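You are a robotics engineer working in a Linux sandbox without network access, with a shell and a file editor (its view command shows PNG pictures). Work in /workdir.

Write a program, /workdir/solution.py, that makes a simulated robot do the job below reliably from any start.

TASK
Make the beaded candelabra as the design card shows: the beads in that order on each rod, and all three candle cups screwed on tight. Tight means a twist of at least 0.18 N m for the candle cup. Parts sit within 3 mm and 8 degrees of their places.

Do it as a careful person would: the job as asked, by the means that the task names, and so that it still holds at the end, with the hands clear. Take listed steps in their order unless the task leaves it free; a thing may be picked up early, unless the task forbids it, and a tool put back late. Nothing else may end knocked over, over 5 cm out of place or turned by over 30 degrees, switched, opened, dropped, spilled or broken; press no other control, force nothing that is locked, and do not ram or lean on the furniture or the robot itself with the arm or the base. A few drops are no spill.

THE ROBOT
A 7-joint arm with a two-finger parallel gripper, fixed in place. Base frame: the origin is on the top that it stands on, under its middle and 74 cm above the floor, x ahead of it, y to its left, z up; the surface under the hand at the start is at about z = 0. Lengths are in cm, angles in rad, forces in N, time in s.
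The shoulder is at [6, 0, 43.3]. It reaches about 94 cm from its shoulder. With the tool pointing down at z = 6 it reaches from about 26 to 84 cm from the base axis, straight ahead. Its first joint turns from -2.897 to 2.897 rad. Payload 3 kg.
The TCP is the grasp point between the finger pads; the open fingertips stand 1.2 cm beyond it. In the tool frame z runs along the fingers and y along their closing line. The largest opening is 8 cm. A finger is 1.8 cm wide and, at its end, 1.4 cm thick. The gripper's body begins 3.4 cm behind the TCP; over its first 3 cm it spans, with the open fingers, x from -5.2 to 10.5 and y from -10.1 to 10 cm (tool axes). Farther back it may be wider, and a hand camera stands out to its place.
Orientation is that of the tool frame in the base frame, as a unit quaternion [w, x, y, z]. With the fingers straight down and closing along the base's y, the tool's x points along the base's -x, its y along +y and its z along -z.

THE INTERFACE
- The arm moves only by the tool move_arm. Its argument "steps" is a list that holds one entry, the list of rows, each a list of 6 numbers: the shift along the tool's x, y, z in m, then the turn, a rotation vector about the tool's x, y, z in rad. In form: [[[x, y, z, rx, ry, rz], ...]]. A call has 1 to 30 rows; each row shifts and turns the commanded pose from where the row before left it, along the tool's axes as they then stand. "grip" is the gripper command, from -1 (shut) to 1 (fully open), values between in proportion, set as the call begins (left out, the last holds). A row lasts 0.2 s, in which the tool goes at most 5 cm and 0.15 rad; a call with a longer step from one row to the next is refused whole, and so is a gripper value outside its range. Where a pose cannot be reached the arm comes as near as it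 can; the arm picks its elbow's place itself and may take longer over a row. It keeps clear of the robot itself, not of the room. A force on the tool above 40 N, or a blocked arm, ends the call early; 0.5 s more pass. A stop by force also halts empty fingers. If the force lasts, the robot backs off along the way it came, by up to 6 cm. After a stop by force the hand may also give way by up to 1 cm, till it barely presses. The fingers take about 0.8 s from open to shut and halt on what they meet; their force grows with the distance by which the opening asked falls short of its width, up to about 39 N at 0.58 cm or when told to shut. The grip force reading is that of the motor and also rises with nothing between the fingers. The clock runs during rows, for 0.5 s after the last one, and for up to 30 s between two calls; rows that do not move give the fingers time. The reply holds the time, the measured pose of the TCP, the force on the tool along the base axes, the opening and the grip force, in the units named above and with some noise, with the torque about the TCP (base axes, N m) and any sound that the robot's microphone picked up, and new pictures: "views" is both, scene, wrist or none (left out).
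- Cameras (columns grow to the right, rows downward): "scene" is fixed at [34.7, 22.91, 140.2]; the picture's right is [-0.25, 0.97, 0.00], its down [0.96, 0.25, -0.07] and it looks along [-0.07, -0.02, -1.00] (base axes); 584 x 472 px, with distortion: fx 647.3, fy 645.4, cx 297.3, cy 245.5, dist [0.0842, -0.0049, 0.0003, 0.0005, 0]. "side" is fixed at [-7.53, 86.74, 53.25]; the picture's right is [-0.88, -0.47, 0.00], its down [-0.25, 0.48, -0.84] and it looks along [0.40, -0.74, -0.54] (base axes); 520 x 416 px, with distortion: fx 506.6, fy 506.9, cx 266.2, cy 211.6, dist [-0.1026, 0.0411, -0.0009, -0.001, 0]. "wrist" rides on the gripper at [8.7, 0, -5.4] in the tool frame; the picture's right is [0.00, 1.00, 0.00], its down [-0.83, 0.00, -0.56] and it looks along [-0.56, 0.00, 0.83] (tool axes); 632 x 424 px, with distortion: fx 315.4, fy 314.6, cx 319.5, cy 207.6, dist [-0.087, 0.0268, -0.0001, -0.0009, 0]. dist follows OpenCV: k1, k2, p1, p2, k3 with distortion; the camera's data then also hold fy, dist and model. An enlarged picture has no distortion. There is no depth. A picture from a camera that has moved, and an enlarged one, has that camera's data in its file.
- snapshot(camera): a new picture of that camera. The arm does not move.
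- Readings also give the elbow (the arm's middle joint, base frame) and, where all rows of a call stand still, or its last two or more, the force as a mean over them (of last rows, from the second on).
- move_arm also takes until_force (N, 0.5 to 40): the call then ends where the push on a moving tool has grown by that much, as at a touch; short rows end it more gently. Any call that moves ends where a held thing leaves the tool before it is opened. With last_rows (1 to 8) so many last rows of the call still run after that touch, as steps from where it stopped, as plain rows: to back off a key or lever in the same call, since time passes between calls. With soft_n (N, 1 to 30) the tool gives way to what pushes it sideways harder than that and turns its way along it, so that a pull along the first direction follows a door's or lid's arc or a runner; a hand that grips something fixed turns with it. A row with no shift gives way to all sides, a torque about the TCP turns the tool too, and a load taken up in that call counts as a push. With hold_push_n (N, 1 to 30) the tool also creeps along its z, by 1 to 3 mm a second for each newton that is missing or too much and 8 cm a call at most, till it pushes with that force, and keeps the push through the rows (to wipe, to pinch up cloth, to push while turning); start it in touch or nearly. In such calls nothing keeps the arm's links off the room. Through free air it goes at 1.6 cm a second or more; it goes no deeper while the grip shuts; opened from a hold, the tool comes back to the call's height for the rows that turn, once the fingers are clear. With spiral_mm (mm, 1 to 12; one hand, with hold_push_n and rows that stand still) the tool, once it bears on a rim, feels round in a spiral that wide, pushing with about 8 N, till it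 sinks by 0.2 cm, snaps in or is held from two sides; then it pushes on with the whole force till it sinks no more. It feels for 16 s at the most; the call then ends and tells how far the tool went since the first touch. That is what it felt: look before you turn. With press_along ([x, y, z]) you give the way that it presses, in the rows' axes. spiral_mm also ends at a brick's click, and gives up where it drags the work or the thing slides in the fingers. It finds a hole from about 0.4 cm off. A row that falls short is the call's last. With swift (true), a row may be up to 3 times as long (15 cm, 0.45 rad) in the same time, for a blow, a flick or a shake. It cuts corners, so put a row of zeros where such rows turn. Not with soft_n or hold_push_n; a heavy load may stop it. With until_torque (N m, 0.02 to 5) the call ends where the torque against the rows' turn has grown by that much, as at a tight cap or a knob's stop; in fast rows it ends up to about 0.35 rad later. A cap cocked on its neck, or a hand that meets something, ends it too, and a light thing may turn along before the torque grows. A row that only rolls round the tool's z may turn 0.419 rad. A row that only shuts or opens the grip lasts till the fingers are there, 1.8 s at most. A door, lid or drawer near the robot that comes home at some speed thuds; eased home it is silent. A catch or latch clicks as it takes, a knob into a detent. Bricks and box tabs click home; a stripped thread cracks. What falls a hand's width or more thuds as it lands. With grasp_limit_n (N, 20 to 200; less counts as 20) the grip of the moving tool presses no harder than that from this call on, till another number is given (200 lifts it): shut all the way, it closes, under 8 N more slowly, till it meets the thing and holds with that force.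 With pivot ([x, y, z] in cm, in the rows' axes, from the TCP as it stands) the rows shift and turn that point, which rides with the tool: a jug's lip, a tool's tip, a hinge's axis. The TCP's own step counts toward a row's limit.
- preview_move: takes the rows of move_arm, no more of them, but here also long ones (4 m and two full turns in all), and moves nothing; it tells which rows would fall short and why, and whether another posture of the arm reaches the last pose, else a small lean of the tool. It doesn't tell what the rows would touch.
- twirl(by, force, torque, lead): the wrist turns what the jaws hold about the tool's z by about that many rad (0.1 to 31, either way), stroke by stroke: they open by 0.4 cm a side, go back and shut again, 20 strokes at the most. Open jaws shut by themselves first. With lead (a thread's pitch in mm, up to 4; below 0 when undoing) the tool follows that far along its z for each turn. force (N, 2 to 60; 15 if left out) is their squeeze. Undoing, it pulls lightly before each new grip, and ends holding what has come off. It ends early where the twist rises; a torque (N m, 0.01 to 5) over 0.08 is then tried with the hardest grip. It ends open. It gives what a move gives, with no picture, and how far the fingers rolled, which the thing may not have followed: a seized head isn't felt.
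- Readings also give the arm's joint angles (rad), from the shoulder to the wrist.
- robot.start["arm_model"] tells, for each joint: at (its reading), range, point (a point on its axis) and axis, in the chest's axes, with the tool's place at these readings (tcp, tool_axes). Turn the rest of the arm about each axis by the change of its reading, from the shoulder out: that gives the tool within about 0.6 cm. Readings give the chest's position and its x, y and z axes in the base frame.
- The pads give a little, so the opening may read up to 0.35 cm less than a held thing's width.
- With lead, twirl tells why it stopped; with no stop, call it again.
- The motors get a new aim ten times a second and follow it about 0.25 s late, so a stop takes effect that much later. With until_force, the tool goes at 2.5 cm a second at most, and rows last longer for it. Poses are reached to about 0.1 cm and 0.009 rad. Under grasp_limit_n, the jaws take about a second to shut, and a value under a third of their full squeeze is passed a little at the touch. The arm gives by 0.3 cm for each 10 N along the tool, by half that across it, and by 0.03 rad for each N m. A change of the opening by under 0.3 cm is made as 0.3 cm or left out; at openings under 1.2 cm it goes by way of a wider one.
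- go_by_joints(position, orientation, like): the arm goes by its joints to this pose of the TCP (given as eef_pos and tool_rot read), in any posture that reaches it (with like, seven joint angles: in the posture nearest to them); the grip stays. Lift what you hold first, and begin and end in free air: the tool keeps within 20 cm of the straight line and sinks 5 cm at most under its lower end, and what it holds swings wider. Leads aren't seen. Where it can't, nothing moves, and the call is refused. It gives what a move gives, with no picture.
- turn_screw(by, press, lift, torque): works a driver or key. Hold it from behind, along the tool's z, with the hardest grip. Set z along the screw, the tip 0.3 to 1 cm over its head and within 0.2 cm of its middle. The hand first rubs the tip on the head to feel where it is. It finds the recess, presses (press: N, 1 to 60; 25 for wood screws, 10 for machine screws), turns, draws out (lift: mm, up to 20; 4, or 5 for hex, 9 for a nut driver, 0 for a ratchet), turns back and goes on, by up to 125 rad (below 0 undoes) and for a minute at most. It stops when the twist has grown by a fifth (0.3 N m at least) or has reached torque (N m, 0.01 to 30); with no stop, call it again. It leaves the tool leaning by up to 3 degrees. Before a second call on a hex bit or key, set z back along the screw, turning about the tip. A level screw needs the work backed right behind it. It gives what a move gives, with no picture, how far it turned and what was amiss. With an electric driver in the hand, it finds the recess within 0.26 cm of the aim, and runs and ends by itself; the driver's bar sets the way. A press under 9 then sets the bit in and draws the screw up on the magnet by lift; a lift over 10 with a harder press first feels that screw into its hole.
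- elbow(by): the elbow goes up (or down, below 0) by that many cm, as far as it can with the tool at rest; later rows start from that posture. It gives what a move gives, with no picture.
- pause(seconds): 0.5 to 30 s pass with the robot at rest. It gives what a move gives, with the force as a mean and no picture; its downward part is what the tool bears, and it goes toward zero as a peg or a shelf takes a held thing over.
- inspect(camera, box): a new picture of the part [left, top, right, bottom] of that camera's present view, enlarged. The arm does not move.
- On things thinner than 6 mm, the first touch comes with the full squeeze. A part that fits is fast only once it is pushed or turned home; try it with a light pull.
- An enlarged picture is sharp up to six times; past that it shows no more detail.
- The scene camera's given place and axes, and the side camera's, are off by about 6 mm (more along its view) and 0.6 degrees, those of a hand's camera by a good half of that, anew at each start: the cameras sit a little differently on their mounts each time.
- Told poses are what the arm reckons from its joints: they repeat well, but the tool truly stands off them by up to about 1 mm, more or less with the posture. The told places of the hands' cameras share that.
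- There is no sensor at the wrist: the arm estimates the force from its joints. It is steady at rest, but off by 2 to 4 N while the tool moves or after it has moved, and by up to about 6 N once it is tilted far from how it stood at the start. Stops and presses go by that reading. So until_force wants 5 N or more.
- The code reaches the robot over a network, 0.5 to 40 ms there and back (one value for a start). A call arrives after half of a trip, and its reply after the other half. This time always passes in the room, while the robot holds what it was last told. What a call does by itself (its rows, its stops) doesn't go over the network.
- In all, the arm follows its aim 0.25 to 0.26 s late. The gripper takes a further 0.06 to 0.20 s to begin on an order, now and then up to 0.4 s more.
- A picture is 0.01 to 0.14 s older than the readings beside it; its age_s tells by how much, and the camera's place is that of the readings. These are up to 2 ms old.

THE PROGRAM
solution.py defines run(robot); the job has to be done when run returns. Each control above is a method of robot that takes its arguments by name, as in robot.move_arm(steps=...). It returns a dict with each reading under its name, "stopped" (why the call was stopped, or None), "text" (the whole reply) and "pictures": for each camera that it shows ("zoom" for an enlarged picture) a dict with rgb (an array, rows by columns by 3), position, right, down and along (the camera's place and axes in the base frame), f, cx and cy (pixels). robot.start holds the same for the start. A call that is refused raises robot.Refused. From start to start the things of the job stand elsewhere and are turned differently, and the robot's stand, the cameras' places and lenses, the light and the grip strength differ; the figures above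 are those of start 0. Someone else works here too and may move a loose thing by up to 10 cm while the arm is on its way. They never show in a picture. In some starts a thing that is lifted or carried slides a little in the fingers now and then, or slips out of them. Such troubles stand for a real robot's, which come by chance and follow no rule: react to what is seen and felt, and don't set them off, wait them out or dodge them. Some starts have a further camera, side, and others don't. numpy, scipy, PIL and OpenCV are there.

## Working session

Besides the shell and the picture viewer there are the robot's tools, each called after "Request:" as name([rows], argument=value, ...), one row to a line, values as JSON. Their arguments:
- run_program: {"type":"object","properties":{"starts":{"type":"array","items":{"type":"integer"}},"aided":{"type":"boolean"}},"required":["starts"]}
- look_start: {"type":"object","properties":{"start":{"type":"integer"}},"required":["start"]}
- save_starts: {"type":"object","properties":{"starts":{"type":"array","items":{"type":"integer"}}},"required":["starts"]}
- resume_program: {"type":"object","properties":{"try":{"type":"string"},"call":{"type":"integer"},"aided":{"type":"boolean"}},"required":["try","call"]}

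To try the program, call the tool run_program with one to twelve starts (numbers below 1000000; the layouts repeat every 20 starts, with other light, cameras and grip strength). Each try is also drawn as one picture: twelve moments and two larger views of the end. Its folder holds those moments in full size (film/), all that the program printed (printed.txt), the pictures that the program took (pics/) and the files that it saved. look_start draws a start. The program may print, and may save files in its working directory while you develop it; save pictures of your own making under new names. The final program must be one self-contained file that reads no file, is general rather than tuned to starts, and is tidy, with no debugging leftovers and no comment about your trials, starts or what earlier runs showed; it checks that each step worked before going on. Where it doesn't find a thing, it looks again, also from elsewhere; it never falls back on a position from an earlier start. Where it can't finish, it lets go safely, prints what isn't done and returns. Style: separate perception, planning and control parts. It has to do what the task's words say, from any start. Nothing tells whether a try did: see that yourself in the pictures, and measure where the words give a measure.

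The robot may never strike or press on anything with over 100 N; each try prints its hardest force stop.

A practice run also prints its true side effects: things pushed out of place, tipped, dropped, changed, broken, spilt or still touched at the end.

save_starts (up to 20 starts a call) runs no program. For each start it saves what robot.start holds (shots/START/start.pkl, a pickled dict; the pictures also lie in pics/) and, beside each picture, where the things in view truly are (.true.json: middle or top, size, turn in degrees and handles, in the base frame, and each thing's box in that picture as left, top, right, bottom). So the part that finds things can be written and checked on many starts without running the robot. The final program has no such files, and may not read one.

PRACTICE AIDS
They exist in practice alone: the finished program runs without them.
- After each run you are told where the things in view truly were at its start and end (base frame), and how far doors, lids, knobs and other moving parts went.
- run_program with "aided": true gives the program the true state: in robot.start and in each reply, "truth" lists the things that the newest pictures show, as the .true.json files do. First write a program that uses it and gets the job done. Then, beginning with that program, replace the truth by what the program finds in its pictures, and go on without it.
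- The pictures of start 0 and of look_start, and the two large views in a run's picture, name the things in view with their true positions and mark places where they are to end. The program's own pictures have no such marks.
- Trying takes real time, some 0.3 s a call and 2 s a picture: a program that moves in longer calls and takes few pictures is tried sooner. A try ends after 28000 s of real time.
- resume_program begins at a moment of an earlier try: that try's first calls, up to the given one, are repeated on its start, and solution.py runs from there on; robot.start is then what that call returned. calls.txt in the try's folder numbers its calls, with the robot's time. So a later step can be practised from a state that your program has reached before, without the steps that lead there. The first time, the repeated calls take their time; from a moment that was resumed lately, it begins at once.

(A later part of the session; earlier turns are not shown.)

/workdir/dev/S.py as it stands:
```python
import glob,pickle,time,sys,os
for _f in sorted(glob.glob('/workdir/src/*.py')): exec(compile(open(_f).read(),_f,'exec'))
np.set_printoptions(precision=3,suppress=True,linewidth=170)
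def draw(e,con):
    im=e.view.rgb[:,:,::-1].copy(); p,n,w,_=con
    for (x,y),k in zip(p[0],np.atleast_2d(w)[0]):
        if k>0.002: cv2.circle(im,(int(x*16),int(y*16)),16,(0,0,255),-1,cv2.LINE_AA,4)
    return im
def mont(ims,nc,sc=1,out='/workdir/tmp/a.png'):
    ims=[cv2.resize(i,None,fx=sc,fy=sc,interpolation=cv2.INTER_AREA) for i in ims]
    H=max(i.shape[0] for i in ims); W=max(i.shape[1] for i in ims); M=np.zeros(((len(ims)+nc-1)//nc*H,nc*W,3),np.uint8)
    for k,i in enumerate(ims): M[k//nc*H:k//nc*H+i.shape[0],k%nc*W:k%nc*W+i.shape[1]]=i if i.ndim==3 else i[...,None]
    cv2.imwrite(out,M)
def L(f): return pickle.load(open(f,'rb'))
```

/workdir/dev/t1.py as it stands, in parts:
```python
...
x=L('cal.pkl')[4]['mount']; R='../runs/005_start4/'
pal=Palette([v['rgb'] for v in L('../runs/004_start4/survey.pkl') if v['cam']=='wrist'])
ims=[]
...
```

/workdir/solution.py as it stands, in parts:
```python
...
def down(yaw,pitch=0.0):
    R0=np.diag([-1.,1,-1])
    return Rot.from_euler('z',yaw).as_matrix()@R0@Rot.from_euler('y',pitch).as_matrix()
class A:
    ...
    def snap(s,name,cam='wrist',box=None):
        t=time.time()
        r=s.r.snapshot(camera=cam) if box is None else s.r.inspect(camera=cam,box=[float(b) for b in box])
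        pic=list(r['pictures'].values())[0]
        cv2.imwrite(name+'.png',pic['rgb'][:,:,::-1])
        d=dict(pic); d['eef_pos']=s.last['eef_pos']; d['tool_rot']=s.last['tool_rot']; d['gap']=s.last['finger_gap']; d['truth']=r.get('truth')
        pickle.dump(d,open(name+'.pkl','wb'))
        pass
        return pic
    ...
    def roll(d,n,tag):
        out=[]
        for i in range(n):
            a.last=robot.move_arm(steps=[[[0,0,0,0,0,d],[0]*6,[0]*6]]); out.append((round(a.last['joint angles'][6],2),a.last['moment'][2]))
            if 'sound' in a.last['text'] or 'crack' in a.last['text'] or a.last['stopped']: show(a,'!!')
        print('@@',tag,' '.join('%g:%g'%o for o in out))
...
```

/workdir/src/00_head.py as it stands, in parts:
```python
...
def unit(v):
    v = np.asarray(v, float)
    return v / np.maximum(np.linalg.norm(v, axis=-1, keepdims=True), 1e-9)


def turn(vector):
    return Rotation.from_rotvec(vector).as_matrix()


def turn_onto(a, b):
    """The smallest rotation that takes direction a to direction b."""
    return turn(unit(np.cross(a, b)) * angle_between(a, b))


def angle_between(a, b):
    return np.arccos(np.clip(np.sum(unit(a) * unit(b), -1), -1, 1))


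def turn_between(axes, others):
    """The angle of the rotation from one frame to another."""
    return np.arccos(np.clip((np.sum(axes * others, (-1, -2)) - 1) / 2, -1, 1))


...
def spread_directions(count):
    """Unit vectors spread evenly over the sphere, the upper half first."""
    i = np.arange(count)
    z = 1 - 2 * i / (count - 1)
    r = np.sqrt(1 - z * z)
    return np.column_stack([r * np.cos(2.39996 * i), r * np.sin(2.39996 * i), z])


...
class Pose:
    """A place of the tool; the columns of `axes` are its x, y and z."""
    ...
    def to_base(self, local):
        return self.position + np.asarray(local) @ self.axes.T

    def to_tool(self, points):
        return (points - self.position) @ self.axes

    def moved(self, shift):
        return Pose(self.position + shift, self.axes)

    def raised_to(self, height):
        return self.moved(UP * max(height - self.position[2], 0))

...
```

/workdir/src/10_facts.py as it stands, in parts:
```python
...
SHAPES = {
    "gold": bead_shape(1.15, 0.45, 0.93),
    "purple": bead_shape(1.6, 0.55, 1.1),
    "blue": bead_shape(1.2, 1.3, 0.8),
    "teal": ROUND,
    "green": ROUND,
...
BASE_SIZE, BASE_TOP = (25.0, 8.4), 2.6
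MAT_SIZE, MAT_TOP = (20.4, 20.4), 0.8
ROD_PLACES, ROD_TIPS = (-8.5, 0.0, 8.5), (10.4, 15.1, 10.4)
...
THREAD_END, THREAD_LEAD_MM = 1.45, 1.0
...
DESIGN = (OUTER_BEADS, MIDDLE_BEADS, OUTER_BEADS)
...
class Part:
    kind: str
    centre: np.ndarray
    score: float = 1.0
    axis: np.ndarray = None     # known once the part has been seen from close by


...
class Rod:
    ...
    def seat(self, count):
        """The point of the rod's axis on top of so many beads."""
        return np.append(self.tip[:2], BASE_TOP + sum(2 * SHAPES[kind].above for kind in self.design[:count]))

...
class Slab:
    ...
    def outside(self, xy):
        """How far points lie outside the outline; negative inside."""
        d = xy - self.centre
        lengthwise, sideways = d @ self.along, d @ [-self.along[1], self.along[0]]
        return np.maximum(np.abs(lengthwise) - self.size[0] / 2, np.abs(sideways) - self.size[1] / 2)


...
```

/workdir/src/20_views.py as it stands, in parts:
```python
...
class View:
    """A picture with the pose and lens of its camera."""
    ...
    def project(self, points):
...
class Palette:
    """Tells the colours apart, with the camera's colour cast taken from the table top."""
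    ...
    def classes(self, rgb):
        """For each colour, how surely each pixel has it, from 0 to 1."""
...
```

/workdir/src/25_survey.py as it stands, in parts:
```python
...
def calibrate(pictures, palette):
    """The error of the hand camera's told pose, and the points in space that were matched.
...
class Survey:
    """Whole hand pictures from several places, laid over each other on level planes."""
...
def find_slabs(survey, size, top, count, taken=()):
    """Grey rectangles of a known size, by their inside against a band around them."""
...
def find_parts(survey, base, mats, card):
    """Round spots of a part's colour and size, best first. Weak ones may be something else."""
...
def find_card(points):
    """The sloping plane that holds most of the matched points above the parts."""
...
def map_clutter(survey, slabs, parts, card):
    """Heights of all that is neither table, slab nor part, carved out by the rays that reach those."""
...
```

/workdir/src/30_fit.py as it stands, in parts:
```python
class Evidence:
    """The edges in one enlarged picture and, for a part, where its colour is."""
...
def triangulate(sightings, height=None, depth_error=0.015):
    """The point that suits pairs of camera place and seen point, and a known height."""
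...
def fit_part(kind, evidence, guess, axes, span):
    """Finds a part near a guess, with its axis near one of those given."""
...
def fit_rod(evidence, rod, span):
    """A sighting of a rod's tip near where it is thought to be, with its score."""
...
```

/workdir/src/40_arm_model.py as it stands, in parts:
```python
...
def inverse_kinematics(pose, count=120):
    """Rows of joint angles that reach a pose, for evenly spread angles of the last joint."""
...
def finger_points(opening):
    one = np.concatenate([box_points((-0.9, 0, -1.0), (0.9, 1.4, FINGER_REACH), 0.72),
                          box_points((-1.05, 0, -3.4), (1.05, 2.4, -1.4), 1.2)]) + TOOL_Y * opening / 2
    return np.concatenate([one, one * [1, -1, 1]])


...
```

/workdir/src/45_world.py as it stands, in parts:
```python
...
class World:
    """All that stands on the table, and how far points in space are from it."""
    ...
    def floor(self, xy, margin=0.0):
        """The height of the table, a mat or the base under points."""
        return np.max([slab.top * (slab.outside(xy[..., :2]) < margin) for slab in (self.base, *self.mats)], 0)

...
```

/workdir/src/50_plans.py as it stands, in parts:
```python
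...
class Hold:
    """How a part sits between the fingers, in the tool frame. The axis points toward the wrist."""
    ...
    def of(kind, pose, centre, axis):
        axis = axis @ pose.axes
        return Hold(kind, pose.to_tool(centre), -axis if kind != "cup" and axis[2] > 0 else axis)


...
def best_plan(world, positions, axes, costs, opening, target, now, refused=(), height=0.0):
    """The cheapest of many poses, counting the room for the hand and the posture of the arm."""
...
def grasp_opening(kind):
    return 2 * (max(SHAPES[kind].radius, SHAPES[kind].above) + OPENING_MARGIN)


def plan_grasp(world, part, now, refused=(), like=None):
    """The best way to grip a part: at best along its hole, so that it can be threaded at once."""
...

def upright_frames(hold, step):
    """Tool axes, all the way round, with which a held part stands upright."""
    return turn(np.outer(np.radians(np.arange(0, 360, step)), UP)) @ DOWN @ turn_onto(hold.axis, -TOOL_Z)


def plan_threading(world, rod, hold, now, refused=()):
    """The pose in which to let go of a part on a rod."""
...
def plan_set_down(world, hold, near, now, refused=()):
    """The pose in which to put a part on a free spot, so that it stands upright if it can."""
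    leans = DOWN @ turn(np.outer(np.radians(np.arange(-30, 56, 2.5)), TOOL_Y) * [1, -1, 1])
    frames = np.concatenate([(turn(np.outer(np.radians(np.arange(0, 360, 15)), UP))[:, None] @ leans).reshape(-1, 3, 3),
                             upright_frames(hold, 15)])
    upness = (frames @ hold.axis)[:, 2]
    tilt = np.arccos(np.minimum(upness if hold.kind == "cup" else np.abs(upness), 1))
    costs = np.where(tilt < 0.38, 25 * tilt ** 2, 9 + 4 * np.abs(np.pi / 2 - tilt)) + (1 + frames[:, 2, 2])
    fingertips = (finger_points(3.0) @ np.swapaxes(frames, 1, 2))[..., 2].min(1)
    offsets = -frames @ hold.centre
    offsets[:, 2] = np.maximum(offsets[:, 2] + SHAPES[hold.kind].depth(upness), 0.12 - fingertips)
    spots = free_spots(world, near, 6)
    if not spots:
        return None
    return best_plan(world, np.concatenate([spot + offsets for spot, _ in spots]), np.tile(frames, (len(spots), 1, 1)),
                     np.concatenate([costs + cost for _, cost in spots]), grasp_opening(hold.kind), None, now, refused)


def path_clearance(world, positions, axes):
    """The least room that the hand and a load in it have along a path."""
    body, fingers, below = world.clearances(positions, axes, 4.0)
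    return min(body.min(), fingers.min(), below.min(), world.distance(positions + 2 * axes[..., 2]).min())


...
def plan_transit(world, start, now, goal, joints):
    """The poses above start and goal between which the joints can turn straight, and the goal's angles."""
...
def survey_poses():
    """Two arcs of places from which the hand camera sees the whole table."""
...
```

```bash
cd /workdir; cat > src/60_arm.py <<'E'
# ======================================================================================
# Control
# ======================================================================================

STILL = [0.0] * 6
TOUCH_N, BUMP_N, GRIP_N = 6, 9, 20


class Setback(Exception):
    """A step did not work. The job goes on after a fresh look at the table."""


class Arm:
    """The robot's controls in terms of poses. Rows start from the commanded pose, kept in `aim`."""

    def __init__(self, robot):
        self.robot, self.reading = robot, robot.start
        self.aim, self.shut = self.pose, False

    @property
    def pose(self):
        turned = Rotation.from_quat(np.roll(self.reading["tool_rot"], -1))
        return Pose(np.array(self.reading["eef_pos"], float), turned.as_matrix())

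    @property
    def joints(self):
        return np.array(self.reading["joint angles"], float)

    @property
    def holding(self):
        return self.shut and self.reading["finger_gap"] > 0.5

    def run(self, rows, **options):
        self.reading = self.robot.move_arm(steps=[rows], **options)
        return not self.reading["stopped"]

    @staticmethod
    def rows(start, goal, step):
        shift = goal.position - start.position
        spin = Rotation.from_matrix(start.axes.T @ goal.axes).as_rotvec()
        count = int(max(1, np.ceil(np.linalg.norm(shift) / step), np.ceil(np.linalg.norm(spin) / 0.1)))
        return [[*map(float, shift @ start.axes @ turn(spin * i / count) / count / 100), *map(float, spin / count)]
                for i in range(count)]

    def can_reach(self, *poses):
        """Whether straight moves lead through these poses."""
        rows = [row for a, b in zip((self.aim, *poses), poses) for row in self.rows(a, b, 20)]
        return len(rows) <= 30 and "would fall short" not in self.robot.preview_move(steps=[rows])

    def move(self, goal, step=3.0, **options):
        """Goes straight to a pose, `step` cm a row. Tells whether it got there."""
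        start, rows = self.aim, self.rows(self.aim, goal, step)
        arrived = all(self.run(rows[i:i + 30], **options) for i in range(0, len(rows), 30))
        if not arrived:
            way = unit(goal.position - start.position)
            goal = start.moved(way * ((self.pose.position - start.position) @ way))
        self.take_aim(goal)
        return arrived

    def take_aim(self, expected):
        pose = self.pose
        near = np.linalg.norm(pose.position - expected.position) < 0.35
        self.aim = expected if near and turn_between(pose.axes, expected.axes) < 0.03 else pose

    def creep(self, goal, way, halts):
        """Comes up to a pose from the side `way`, taking out the arm's own error at each halt."""
        correction = np.zeros(3)
        for distance in halts:
            wanted = goal.moved(distance * way)
            if not self.move(wanted.moved(correction), 0.5 if distance > 1.0 else 0.2, until_force=TOUCH_N):
                return False
            correction = self.aim.position - self.pose.position
        return True

    def swing(self, goal, joints):
        """Goes to a pose by the joints. Tells whether it got there."""
        try:
            self.reading = self.robot.go_by_joints(
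                position=goal.position.tolist(), like=joints.tolist(),
                orientation=np.roll(Rotation.from_matrix(goal.axes).as_quat(), 1).tolist())
        except self.robot.Refused:
            return False
        self.take_aim(goal)
        return not self.reading["stopped"]

    def settle(self):
        self.run([STILL])

    def open(self, opening):
        self.shut = False
        self.run([STILL], grip=float(min(opening / 4 - 1, 1)))

    def close(self, force=GRIP_N):
        self.shut = True
        self.run([STILL], grip=-1, grasp_limit_n=force)

    def twirl(self, angle, torque):
        """Screws down what lies between the fingers. Tells whether the twist rose to the torque."""
        self.reading = self.robot.twirl(by=angle, force=15, torque=torque, lead=THREAD_LEAD_MM)
        self.aim, self.shut = self.pose, False
        return "torque" in (self.reading["stopped"] or "")


class Camera:
    """The hand camera, with its colours and its mount as learnt from the first pictures."""

    def __init__(self, arm):
        self.arm, self.palette, self.mount = arm, None, np.zeros(6)
        self.last = self.last_pose = None

    def picture(self):
        self.arm.settle()
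        self.last, self.last_pose = self.arm.robot.snapshot(camera="wrist")["pictures"]["wrist"], self.arm.pose
        return self.last

    def box(self, point, radius):
        """The part of the present view that shows a ball, or None if it is out of view."""
        view, point = View(self.last, self.mount), self.last_pose.to_base(self.arm.pose.to_tool(point))
        if view.depth(point) < 0.6 * np.linalg.norm(point - view.origin):
            return None
        pixel, half = view.project(point), max(radius * view.focal[0] / view.depth(point), 35)
        size, halves = np.array(view.rgb.shape[1::-1]) - 1, np.array([1.5, 1]) * half
        if np.any(pixel < 0.6 * half) or np.any(pixel > size - 0.6 * half):
            return None
        corner = np.clip(pixel - halves, 0, np.maximum(size - 2 * halves, 0))
        return [*corner.tolist(), *np.minimum(corner + 2 * halves, size).tolist()]

    def zoom(self, point, radius, kind=None):
        """An enlarged picture of a place, made ready for fitting."""
        self.arm.settle()
        box = self.box(point, radius)
        if box is None:
            raise Setback("the place to look at is out of view")
        view = View(self.arm.robot.inspect(camera="wrist", box=box)["pictures"]["zoom"], self.mount)
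        return Evidence(view, point, self.palette.classes(view.rgb)[kind] if kind else None)


E
cat > src/70_job.py <<'E'
ALL_AXES = spread_directions(500)
SURE_SPOT, SURE_PART, SURE_ROD = 0.45, 1.0, 0.15      # least scores at which a thing counts as seen
ENGAGED = 0.5           # how deep a rod has to be in a bead for the bead to slide down it
CUP_TORQUE = 0.3
MOST_SETBACKS = 12


class Job:
    def __init__(self, robot):
        self.arm = Arm(robot)
        self.camera = Camera(self.arm)
        self.world = self.hold = None
        self.rods = [Rod(name, design, np.array([0, 0, tip]))
                     for name, design, tip in zip(("first outer", "middle", "second outer"), DESIGN, ROD_TIPS)]
        self.trouble = []       # places where a part was not found or not got

    # ---------------------------------------------------------------- the order of work

    def work(self):
        """Beads first, then cups; the outer rods before the middle one, which is taller."""
        rods = [self.rods[i] for i in (0, 2, 1)]
        for _ in range(MOST_SETBACKS):
            try:
                self.let_go()
                self.survey()
                for rod in rods:
                    while rod.beads < len(rod.design):
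                        self.add_bead(rod)
                for rod in rods:
                    if not rod.has_cup:
                        self.add_cup(rod)
                    if not rod.tight:
                        self.tighten(rod)
                return
            except Setback as setback:
                print("Setback:", setback)

    def left_to_do(self):
        for rod in self.rods:
            if rod.beads < len(rod.design):
                yield f"the {rod.name} rod lacks the beads {', '.join(rod.design[rod.beads:])}"
            if not rod.tight:
                yield f"the cup of the {rod.name} rod is not {'tight' if rod.has_cup else 'on'}"

    def let_go(self):
        """Puts down what is held and lifts the empty hand clear."""
        if self.arm.holding and self.hold:
            try:
                self.set_down()
            except Setback as setback:
                print("Setback:", setback)
        if self.arm.shut:
            self.arm.open(self.arm.reading["finger_gap"] + 1)
        self.hold = None
        self.arm.move(self.arm.aim.raised_to(32))

    # ---------------------------------------------------------------- getting about

    def check_hold(self):
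        if self.hold and not self.arm.holding:
            kind, self.hold = self.hold.kind, None
            raise Setback(f"the {kind} part has left the fingers")

    def go(self, pose):
        """A straight move through free air, which feels its way where it leads down."""
        sinks = pose.position[2] < min(self.arm.aim.position[2] - 0.5, self.world.transit_height - 0.5)
        arrived = self.arm.move(pose, 2.0, **({"until_force": BUMP_N} if sinks else {}))
        self.check_hold()
        if not arrived:
            raise Setback("the hand was stopped on its way: " + self.arm.reading["stopped"])

    def come_to(self, plan, pose):
        """Brings the hand to a pose from which a plan's pose is in reach. Tells whether it could."""
        arm = self.arm
        if np.linalg.norm((pose.position - arm.aim.position)[:2]) < 8 and turn_between(pose.axes, arm.aim.axes) < 0.45:
            share = np.linspace(0, 1, 8)[1:, None]
            spin = Rotation.from_matrix(arm.aim.axes.T @ pose.axes).as_rotvec()
            room = path_clearance(self.world, arm.aim.position + share * (pose.position - arm.aim.position),
                                  arm.aim.axes @ turn(share * spin))
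            if room > 0.3 and arm.can_reach(pose, plan.pose):
                self.go(pose)
                return True
        first, last, joints = plan_transit(self.world, arm.aim, arm.joints, pose, plan.joints)
        arm.move(first)
        self.check_hold()
        arrived = arm.swing(last, joints)
        self.check_hold()
        if not arrived or not arm.can_reach(pose, plan.pose):
            return False
        self.go(pose)
        return True

    def approach(self, planner, station, refused, what):
        """Plans, and goes to the plan's station; plans anew where the arm cannot follow."""
        for _ in range(6):
            plan = planner(self.arm.joints, refused)
            if plan is None:
                break
            if self.come_to(plan, station(plan.pose)):
                return plan
            refused.append(plan.pose)
        raise Setback(f"there is no way to {what}")

    def look_down_on(self, point, radius, kind):
        """An enlarged picture from where the hand is or, if that shows nothing, from above."""
        if self.camera.box(point, radius) is None:
            self.approach(lambda now, refused: plan_look(self.world, point, now, refused), lambda pose: pose, [],
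                          "look at a place")
        return self.camera.zoom(point, radius, kind)

    # ---------------------------------------------------------------- finding things

    def survey(self):
        """Looks over the whole table and makes a new model of it."""
        self.arm.open(8)
        pictures = []
        for pose in survey_poses():
            joints = inverse_kinematics(pose)
            if self.arm.swing(pose, joints[np.argmin(np.abs(joints[:, [2, 4]]).sum(1))]):
                pictures.append(self.camera.picture())
        self.world = self.interpret(pictures)

    def interpret(self, pictures):
        camera = self.camera
        camera.palette = Palette([p["rgb"] for p in pictures])
        camera.mount, points = calibrate(pictures, camera.palette)
        survey = Survey([View(p, camera.mount) for p in pictures], camera.palette)
        mats = find_slabs(survey, MAT_SIZE, MAT_TOP, 2)
        base, = find_slabs(survey, BASE_SIZE, BASE_TOP, 1, mats)
        if self.world and base.along @ self.world.base.along < 0:
            base.yaw += np.pi
        for rod, place in zip(self.rods, ROD_PLACES):
            rod.tip[:2] = base.centre + place * base.along
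        card = find_card(points)
        parts = self.likely_parts(find_parts(survey, base, mats, card))
        return World(base, mats, card, map_clutter(survey, [base, *mats], parts, card), parts, self.rods)

    def troubles_at(self, part):
        return sum(np.linalg.norm((part.centre - place)[:2]) < 1.5 for place in self.trouble)

    def likely_parts(self, spots):
        """The clear spots, and as many doubtful ones as it takes to make up the numbers."""
        wanted = [kind for rod in self.rods for kind in rod.design[rod.beads:] + ("cup",) * (not rod.has_cup)]
        parts = []
        for spot in spots:
            lacking = sum(p.kind == spot.kind for p in parts) < wanted.count(spot.kind)
            if spot.score > SURE_SPOT or lacking and not self.troubles_at(spot):
                parts.append(spot)
        return parts

    def examine(self, part, evidence):
        """Takes one more close picture of a part and finds its pose on all of them."""
        shape = SHAPES[part.kind]
        span = 0.4 if evidence else 0.9
        evidence.append(self.camera.zoom(part.centre, shape.widest + span + 0.5, part.kind))
        fit = fit_part(part.kind, evidence[-2:], part.centre, ALL_AXES[:None if part.kind == "cup" else 250], span)
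        if fit.score < SURE_PART:
            raise Setback(f"the {part.kind} part is not where it was")
        part.centre, part.axis = fit.centre, fit.axis if part.kind == "cup" else fit.axis * np.sign(fit.axis[2])
        standing = self.world.floor(part.centre) + shape.below
        if angle_between(part.axis, UP) < 0.06 and abs(part.centre[2] - standing) < 0.35:
            part.centre, part.axis = triangulate(fit.sightings, standing), UP

    def examine_hold(self):
        """Finds how the held part sits now."""
        hold, pose = self.hold, self.arm.pose
        centre, axis = pose.to_base(hold.centre), pose.axes @ hold.axis
        evidence = [self.camera.zoom(centre, SHAPES[hold.kind].widest + 0.9, hold.kind)]
        self.check_hold()
        fit = fit_part(hold.kind, evidence, centre, ALL_AXES[angle_between(ALL_AXES, axis) < 1.6], 0.6)
        if fit.score < SURE_PART:
            raise Setback(f"the {hold.kind} part cannot be made out between the fingers")
        self.hold = Hold.of(hold.kind, self.arm.pose, fit.centre, fit.axis)

    def sight_rod(self, rod, span):
        sighting, score = fit_rod(self.camera.zoom(rod.tip - 0.6 * UP, span + 1.1), rod, span)
        if score < SURE_ROD:
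            raise Setback(f"the {rod.name} rod is not where it was")
        return sighting

    # ---------------------------------------------------------------- taking and leaving

    def fetch(self, kind):
        """Ends holding a part of that kind so that it can go on a rod."""
        parts = [p for p in self.world.parts if p.kind == kind]
        if not parts:
            raise Setback(f"no {kind} part is to be seen")
        part = min(parts, key=lambda p: 30 * self.troubles_at(p) + self.world.base.outside(p.centre[:2]))
        for _ in range(4):
            try:
                self.pick(part)
            except Setback:
                self.trouble.append(part.centre)
                raise
            self.examine_hold()
            if self.hold.threadable:
                return
            part = self.set_down()
        raise Setback(f"the {kind} part will not stand upright")

    def study(self, part, refused):
        """Looks at a part from high and from low, and ends just above the grasp that it returns."""
        world, evidence, what = self.world, [], f"grip the {part.kind} part"

        def first_plan(now, refused):
            return plan_grasp(world, part, now, refused) or plan_look(world, part.centre, now, refused)

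        def next_plan(now, refused):
            return plan_grasp(world, part, now, refused, self.arm.aim)

        self.approach(first_plan, lambda pose: pose.raised_to(world.transit_height), refused, what)
        self.examine(part, evidence)
        for _ in range(4):
            self.approach(next_plan, lambda pose: pose.moved(4.5 * UP), refused, what)
            self.examine(part, evidence)
            plan = next_plan(self.arm.joints, refused)
            if plan and turn_between(plan.pose.axes, self.arm.aim.axes) < 0.2:
                return plan.pose
        raise Setback(f"there is no way to {what}")

    def pick(self, part):
        arm, refused = self.arm, []
        for _ in range(4):
            arm.open(grasp_opening(part.kind))
            grasp = self.study(part, refused)
            closing = grasp.axes[:, 1]
            way = unit(UP - closing * closing[2])
            if not arm.creep(grasp, way, (3.2, 1.1, 0.0)):
                arm.move(arm.aim.moved(0.1 * way))
            hold = Hold.of(part.kind, arm.pose, part.centre, part.axis)
            if np.linalg.norm(arm.pose.position - grasp.position) < 0.5 and hold.centre[2] < FINGER_REACH - 0.15:
                arm.close()
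                hold.centre[1] = 0
                arm.move(arm.aim.moved(1.5 * way), 0.5)
                if arm.holding:
                    self.hold = hold
                    self.world.parts.remove(part)
                    self.go(arm.aim.raised_to(self.world.transit_height))
                    return
                arm.open(grasp_opening(part.kind))
            refused.append(grasp)
            arm.move(arm.aim.moved(4 * way))
        raise Setback(f"the fingers do not get hold of the {part.kind} part")

    def set_down(self):
        """Puts the held part on a free spot and returns it as a loose part."""
        arm, hold, near = self.arm, self.hold, self.arm.aim.position
        plan = self.approach(lambda now, refused: plan_set_down(self.world, hold, near, now, refused),
                             lambda pose: pose.moved(3 * UP), [], f"put the {hold.kind} part down")
        arm.creep(plan.pose, UP, (1.1, 0.0))
        self.check_hold()
        centre = arm.pose.to_base(hold.centre)
        part = Part(hold.kind, np.append(centre[:2], self.world.floor(centre) + SHAPES[hold.kind].below))
        self.release()
        self.world.parts.append(part)
        return part

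    def release(self, height=0.0):
        self.arm.open(grasp_opening(self.hold.kind) + 0.3)
        self.hold = None
        self.arm.move(self.arm.aim.moved(2 * UP), 1.0)
        self.arm.move(self.arm.aim.raised_to(max(height, self.world.transit_height)))

    # ---------------------------------------------------------------- at the rods

    def line_up(self, rod, refused):
        """Measures the rod and the held part. Returns the pose with the hole on the tip, and the depth to go."""
        def seeing(pose, tip):
            return Pose(rod.tip - pose.axes @ tip, pose.axes)

        for _ in range(3):
            plan = self.approach(lambda now, refused: plan_threading(self.world, rod, self.hold, now, refused),
                                 lambda pose: seeing(pose, [0, -3.0, 11.0]), refused, f"reach the {rod.name} rod")
            depth, height = rod.tip[2] - plan.pose.to_base(self.hold.mouth)[2], rod.tip[2]
            sightings = [self.sight_rod(rod, 0.7)]
            rod.tip[:2] = triangulate(sightings, height, 1.0)[:2]
            self.go(seeing(plan.pose, [0, 1.5, 6.0]))
            sightings.append(self.sight_rod(rod, 0.35))
            tip = triangulate(sightings, height, 1.0)
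            rod.tip[:2] = tip[:2]
            self.examine_hold()
            if not self.hold.threadable:
                raise Setback(f"the {self.hold.kind} part has turned in the fingers")
            if angle_between(plan.pose.axes @ self.hold.axis, UP) < 0.12:
                axes = turn_onto(plan.pose.axes @ self.hold.axis, UP) @ plan.pose.axes
                return Pose(tip - axes @ self.hold.mouth, axes), depth
        raise Setback(f"the {self.hold.kind} part keeps turning in the fingers")

    def put_on_rod(self, rod, enough):
        """Lowers the held part till the rod is deep enough in its hole."""
        arm, refused = self.arm, []
        for _ in range(4):
            onto, depth = self.line_up(rod, refused)
            self.go(onto.moved(3 * UP))
            arm.creep(onto, UP, (1.5, 0.5, -depth))
            self.check_hold()
            if onto.position[2] - arm.pose.position[2] > enough:
                return
            self.go(arm.aim.moved(4 * UP))
            refused.append(onto)
        raise Setback(f"the {self.hold.kind} part does not go on the {rod.name} rod")

    def add_bead(self, rod):
        kind = rod.design[rod.beads]
        self.fetch(kind)
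        self.put_on_rod(rod, ENGAGED)
        self.release(rod.tip[2] + 5)
        place = rod.seat(rod.beads) + SHAPES[kind].below * UP
        fit = fit_part(kind, [self.look_down_on(place, 2.2, kind)], place, UP[None], 0.3)
        if fit.score < SURE_PART:
            raise Setback(f"the {kind} bead is not to be seen on the {rod.name} rod")
        rod.beads += 1

    def add_cup(self, rod):
        self.fetch("cup")
        self.put_on_rod(rod, 0.3)
        rod.has_cup, self.hold = True, None

    def tighten(self, rod):
        for _ in range(5):
            if self.arm.twirl(12.0, CUP_TORQUE):
                rod.tight = True
                break
        self.arm.move(self.arm.aim.raised_to(rod.tip[2] + 9))


def run(robot):
    job = Job(robot)
    job.work()
    job.let_go()
    undone = list(job.left_to_do())
    print("Not done: " + "; ".join(undone) if undone else "The candelabra is complete.")
E
python3 - <<'E'
s=open('/workdir/src/50_plans.py').read()
s=s.replace('''def upright_frames(''','''def plan_look(world, point, now, refused=()):
    """A pose at the height of transit from which the camera looks down on a point."""
    pitches = np.radians([0, 15, -15])
    axes = turn(np.outer(np.radians(np.arange(0, 360, 20)), UP))[:, None] @ turn(np.outer(pitches, TOOL_Y)) @ DOWN
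    axes = axes.reshape(-1, 3, 3)
    positions = np.tile([*point[:2], world.transit_height + 1], (len(axes), 1))
    return best_plan(world, positions, axes, 10 * (1 + axes[:, 2, 2]), 4.0, None, now, refused)


def upright_frames(''')
open('/workdir/src/50_plans.py','w').write(s)
s=open('/workdir/src/10_facts.py').read()
s=s.replace("    axis: np.ndarray = None     # known once the part has been seen from close by","    axis: np.ndarray = field(default_factory=UP.copy)      # taken as upright till it is seen from close by")
open('/workdir/src/10_facts.py','w').write(s)
E
cat > dev/debug.py <<'E'


# ---- development only ----
import pickle, time, functools, traceback
np.set_printoptions(precision=2, suppress=True, linewidth=200)
DBG = dict(n=0, calls=0, job=None)
def say(*a):
    j = DBG['job']; print('[%d %.0fs]' % (DBG['calls'], j.arm.reading['clock']), *a)
def wrap(owner, name, after=None, before=None):
    f = owner[name] if isinstance(owner, dict) else getattr(owner, name)
    def g(*a, **k):
        pre = before(*a, **k) if before else None
        t = time.process_time(); r = f(*a, **k); DBG['dt'] = time.process_time() - t; DBG['pre'] = pre
        if after: after(r, *a, **k)
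        return r
    if isinstance(owner, dict): owner[name] = g
    else: setattr(owner, name, g)
G = globals()
def keep(tag, **d):
    DBG['n'] += 1; name = 'd%03d_%s.pkl' % (DBG['n'], tag); pickle.dump(d, open(name, 'wb')); return name[:4]
def pack(e):
    v = e.view; return dict(origin=v.origin, axes=v.axes, focal=v.focal, centre=v.centre, png=cv2.imencode('.jpg', v.rgb, [1, 97, cv2.IMWRITE_JPEG_SAMPLING_FACTOR, 0x111111])[1])
def _fit(r, kind, ev, guess, axes, span):
    j = DBG['job']
    n = keep('fit', kind=kind, views=[pack(e) for e in ev], guess=guess, axes=axes, span=span, cast=j.camera.palette.cast, centre=r.centre, axis=r.axis, sightings=r.sightings, pose=(j.arm.pose.position, j.arm.pose.axes), held=j.arm.holding, gap=j.arm.reading['finger_gap'], score=r.score)
    say(n, 'fit', kind, 'n%d' % len(ev), 'c', r.centre, 'd', r.centre - guess, 'ax', r.axis, 'sc %.2f/%.2f' % (r.score, r.rival), '%.1fs' % DBG['dt'])
wrap(G, 'fit_part', _fit)
def _rod(r, e, rod, span):
    n = keep('rod', views=[pack(e)], tip=rod.tip.copy(), beads=rod.beads, design=rod.design, span=span, found=r[0][1])
    say(n, 'rod', triangulate([r[0]], rod.tip[2], 1.), 'sc %.2f' % r[1], 'free', triangulate([DBG.get('ls', r[0]), r[0]], None, 1.) if span < .5 else ''); DBG['ls'] = r[0]
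wrap(G, 'fit_rod', _rod)
def _plan(name):
    def h(r, world, *a, **k):
        if r is None: say(name, 'NONE', '%.1fs' % DBG['dt']); return
        A = r.pose.axes
        say(name, r.pose.position, 'yaw %.0f pitch %.0f roll %.0f' % tuple(np.degrees([np.arctan2(-A[0, 1], A[1, 1]), np.arcsin(A[2, 0]), np.arcsin(A[2, 1])])), 'cost %.1f' % r.cost, 'q', r.joints.round(1), '%.1fs' % DBG['dt'])
    wrap(G, name, h)
for _n in ('plan_grasp', 'plan_threading', 'plan_set_down', 'plan_look'): _plan(_n)
def _hold(r, j):
    say('hold', j.hold.centre, j.hold.axis, 'was', DBG['pre'].centre, DBG['pre'].axis, 'gap', j.arm.reading['finger_gap'])
wrap(Job, 'examine_hold', _hold, lambda j: j.hold)
def _creep(r, arm, goal, way, halts):
    say('creep', r, 'left', arm.pose.position - goal.position, 'of %.2f' % halts[-1], 'F', arm.reading['ft_force'], 'tilt %.3f' % turn_between(arm.pose.axes, goal.axes))
wrap(Arm, 'creep', _creep)
wrap(Arm, 'twirl', lambda r, arm, *a: say('twirl', r, arm.reading['eef_pos'], arm.reading['joint angles'], arm.reading['ft_force'], arm.reading['text'].split('\n')[-3:]))
wrap(Job, 'fetch', before=lambda j, kind: say('==== fetch', kind))
def _int(r, j, pics):
    say('base', r.base.centre, '%.1f' % np.degrees(r.base.yaw), 'sc %.2f' % r.base.score, 'mount', j.camera.mount, ' '.join('%s(%.0f,%.0f)%.2f' % (p.kind, *p.centre[:2], p.score) for p in r.parts), '%.1fs' % DBG['dt'])
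wrap(Job, 'interpret', _int, lambda j, pics: keep('survey', pics=[dict(p) for p in pics]))
class Spy:
    def __init__(s, r): s.r = r; s.start = r.start; s.Refused = r.Refused
    def __getattr__(s, n):
        def f(**k):
            try: r = getattr(s.r, n)(**k)
            except s.r.Refused as e:
                DBG['calls'] += 1; say('REFUSED', n, str(e)[:200]); raise
            DBG['calls'] += 1
            odd = [t for t in r['text'].split('\n') if not t.startswith(('clock', 'eef_pos', 'tool_rot', 'ft_force', 'moment', 'finger_gap', 'gripper_force', 'joint', 'elbow', 'chest', 'mean force', 'every row', 'fingers rolled', 'strokes'))]
            if n not in ('snapshot', 'inspect', 'twirl') and odd and 'changed by as much' not in odd[0]: say('!!', n, r.get('eef_pos'), r.get('ft_force'), r.get('finger_gap'), [o[:230] for o in odd])
            return r
        return f
wrap(Job, '__init__', lambda r, j, robot: DBG.update(job=j))
_run = run
def run(robot):
    try: _run(Spy(robot))
    except Exception: traceback.print_exc(); print(traceback.format_exc())
E
cat > dev/build.sh <<'E'
#!/bin/bash
# build.sh [extra files...]: debug build; "final" gives the plain program
cd /workdir; cat src/*.py > solution.py
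if [ "$1" != final ]; then cat dev/debug.py "$@" >> solution.py; fi
python3 -m py_compile solution.py && wc -l solution.py
E
chmod +x dev/build.sh; cat > tmp/x_survey.py <<'E'
def run(robot):
    j = Job(Spy(robot)); j.let_go(); j.survey()
E
dev/build.sh tmp/x_survey.py
cat > dev/t7.py <<'E'
from S import *
exec(open('debug.py').read().split('class Spy')[0].replace("DBG['n'] += 1; name","return ''; name"))
class R: start=L('../shots/4/start.pkl')
j=Job(R); DBG['job']=j
P=[v for v in L('../runs/004_start4/survey.pkl') if v['cam']=='wrist']
w=j.interpret(P)
for p in w.parts: plan_grasp(w,p,j.arm.joints)
h=Hold('gold',np.array([0,0,.85]),-TOOL_Z)
for r in w.rods: pl=plan_threading(w,r,h,j.arm.joints); t=time.time(); a,b,q=plan_transit(w,j.arm.pose,j.arm.joints,pl.pose.moved(10*UP),pl.joints); print(a.position,b.position,q,time.time()-t)
plan_set_down(w,Hold('blue',np.array([0,0,.5]),turn(TOOL_Y*-1.1)@-TOOL_Z),np.array([30,0,0]),j.arm.joints)
plan_look(w,w.rods[0].tip,j.arm.joints)
print([len(inverse_kinematics(p)) for p in survey_poses()],len(BODY_POINTS),len(finger_points(3.)))
E
cd dev; python3 t7.py
```

```text
1630 solution.py
[0 0s] base [35.55 13.02] 87.2 sc 0.92 mount [ 0.19  0.12  0.12 -0.   -0.   -0.  ] purple(34,-3)0.98 gold(28,-21)0.97 gold(42,-5)0.97 gold(37,-11)0.97 cup(43,-17)0.96 green(32,44)0.95 teal(41,34)0.95 blue(27,-14)0.95 cup(26,28)0.94 green(22,56)0.94 gold(22,-12)0.93 blue(31,34)0.92 teal(22,-26)0.92 cup(39,46)0.91 purple(33,-17)0.91 blue(33,49)0.91 gold(27,46)0.83 gold(36,29)0.78 11.5s
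[0 0s] plan_grasp [34.25 -2.78  1.44] yaw 90 pitch -5 roll 0 cost 4.0 q [ 0.2  0.3 -0.6  2.6 -2.6 -0.4  0.8] 11.0s
[0 0s] plan_grasp [ 28.   -20.75   2.1 ] yaw -105 pitch 0 roll 0 cost 2.2 q [ 1.1  0.7 -1.5  2.9  1.3  0.7  0.2] 2.6s
[0 0s] plan_grasp [42.5  -4.75  2.1 ] yaw 65 pitch 0 roll 0 cost 1.6 q [-0.3  0.   0.2  2.8 -0.   0.3 -1.2] 1.7s
[0 0s] plan_grasp [ 37.25 -11.     2.1 ] yaw -45 pitch 0 roll 0 cost 1.0 q [-0.4 -0.   0.1  2.9  0.   0.2  0.4] 0.6s
[0 0s] plan_grasp [ 42.75 -17.     3.7 ] yaw -80 pitch 0 roll 0 cost 0.2 q [-0.5  0.1  0.   2.7 -0.   0.3  1. ] 0.2s
[0 0s] plan_grasp [32.5  43.75  2.4 ] yaw -150 pitch 0 roll 0 cost 0.3 q [ 1.   0.3  0.   2.4 -0.   0.5 -2.6] 0.2s
[0 0s] plan_grasp [41.  33.5  2.4] yaw -25 pitch 0 roll 0 cost 0.2 q [ 0.7  0.3  0.   2.4 -0.   0.4  1.2] 0.2s
[0 0s] plan_grasp [ 27.42 -13.87   2.66] yaw -35 pitch 20 roll 0 cost 1.5 q [-0.6 -0.1  0.1  2.9  0.   0.7  0. ] 8.6s
[0 0s] plan_grasp [26.  28.5  2.9] yaw -20 pitch 0 roll 0 cost 0.3 q [ 1.   0.  -0.1  2.9  0.   0.3  1.3] 0.2s
[0 0s] plan_grasp [21.22 55.27  2.02] yaw 40 pitch -25 roll 0 cost 3.8 q [ 2.   0.5 -0.6  2.3 -0.1  0.   0.8] 19.5s
[0 0s] plan_grasp [ 22.25 -12.     1.3 ] yaw 180 pitch 0 roll 0 cost 3.2 q [ 1.2 -0.2 -1.6  2.9  2.4 -0.3  0.3] 4.9s
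[0 0s] plan_grasp [31.   33.75  2.45] yaw 80 pitch 0 roll 0 cost 0.2 q [ 1.   0.1 -0.   2.7  0.   0.3 -0.5] 0.2s
[0 0s] plan_grasp [ 22.32 -24.7    1.86] yaw -95 pitch -20 roll 0 cost 6.9 q [ 0.6  0.3 -1.   2.8  2.1 -0.1 -0.9] 21.8s
[0 0s] plan_grasp [39.   46.25  3.7 ] yaw 160 pitch 0 roll 0 cost 0.2 q [ 0.9  0.4  0.   2.2 -0.   0.5 -1.8] 0.1s
[0 0s] plan_grasp [ 33.07 -16.72   2.2 ] yaw 25 pitch 5 roll 0 cost 1.2 q [-0.5 -0.1 -0.1  2.9 -0.3  0.3 -0.8] 2.8s
[0 0s] plan_grasp [32.98 49.02  2.45] yaw 135 pitch 5 roll 0 cost 0.7 q [ 1.2  0.4 -0.1  2.2 -0.1  0.6 -1.2] 0.7s
[0 0s] plan_grasp [27.25 46.25  2.1 ] yaw 130 pitch 0 roll 0 cost 0.7 q [ 1.2  0.3 -0.   2.4  0.   0.5 -1.1] 0.6s
[0 0s] plan_grasp [35.75 29.25  1.3 ] yaw -85 pitch 0 roll 0 cost 2.6 q [ 2.   0.3 -1.1  2.6  0.7  0.4  1.7] 4.0s
[0 0s] plan_threading [35.13  4.53  9.1 ] yaw -60 pitch 0 roll 0 cost 1.7 q [ 2.1  0.9 -1.5  2.9  1.4  0.9  0.3] 0.4s
[42.19 27.94 37.1 ] [35.13  4.53 37.1 ] [ 2.29  1.26 -2.19  2.83  0.9   1.45  0.45] 0.0882716178894043
[0 0s] plan_threading [35.55 13.02 13.8 ] yaw -15 pitch 0 roll 0 cost 0.9 q [ 0.4 -0.3 -0.   3.  -0.   0.4  0.7] 0.3s
[42.19 27.94 26.69] [35.55 13.02 23.8 ] [ 0.44 -0.26 -0.03  2.97 -0.02  0.43  0.69] 0.012329339981079102
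[0 0s] plan_threading [35.96 21.51  9.1 ] yaw 45 pitch 0 roll 0 cost 0.3 q [ 0.9  0.  -0.2  2.8  0.   0.3 -0.2] 0.1s
[42.19 27.94 26.69] [35.96 21.51 19.1 ] [ 0.93  0.05 -0.3   2.82  0.05  0.28 -0.2 ] 0.012563228607177734
[0 0s] plan_set_down [ 38.   -21.15   2.49] yaw 90 pitch -17 roll 0 cost 11.3 q [-1.   0.1  0.3  2.6  0.4  0.6 -2.5] 1.6s
[0 0s] plan_look [35.13  4.53 20.1 ] yaw -160 pitch -15 roll 0 cost 0.8 q [ 0.1 -0.1  0.1  2.9 -0.1  0.6 -3.3] 0.2s
[74, 69, 72, 74, 77, 80, 79, 75, 73, 71, 71, 76, 74, 64, 65, 68, 68, 64, 68, 63, 61, 62, 64] 840 140
```

```bash
cd /workdir; wc -l src/*.py; sed -i 's/np.arange(-30, 56, 2.5)), TOOL_Y) \* \[1, -1, 1\])/np.arange(-30, 56, 2.5)), TOOL_Y))/' src/50_plans.py; cd dev; python3 -m cProfile -s tottime t7.py | grep -A16 "function calls" | cut -c1-150
```

```text
   79 src/00_head.py
  103 src/10_facts.py
   82 src/20_views.py
  251 src/25_survey.py
  184 src/30_fit.py
   82 src/40_arm_model.py
   74 src/45_world.py
  238 src/50_plans.py
  137 src/60_arm.py
  332 src/70_job.py
 1562 total
         4506713 function calls (4490124 primitive calls) in 87.647 seconds

   Ordered by: internal time

   ncalls  tottime  percall  cumtime  percall filename:lineno(function)
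   144216   33.273    0.000   33.273    0.000 {method 'reduce' of 'numpy.ufunc' objects}
     2222   28.258    0.013   70.561    0.032 45_world.py:38(distance)
     7294    6.059    0.001    6.181    0.001 10_facts.py:94(outside)
    59580    2.488    0.000    2.498    0.000 45_world.py:1(prism_distance)
       23    1.712    0.074    1.712    0.074 {method 'detectAndCompute' of 'cv2.Feature2D' objects}
      127    1.677    0.013    1.677    0.013 {method 'knnMatch' of 'cv2.DescriptorMatcher' objects}
     2222    1.311    0.001    2.413    0.001 25_survey.py:185(distance)
     2225    1.110    0.000    1.110    0.000 25_survey.py:176(beside)
     2306    1.028    0.000    1.029    0.000 25_survey.py:6(cells)
     1272    0.977    0.001    0.983    0.001 45_world.py:57(<genexpr>)
     1786    0.918    0.001    0.918    0.001 {remap}
     1216    0.742    0.001    0.984    0.001 20_views.py:21(project)
```

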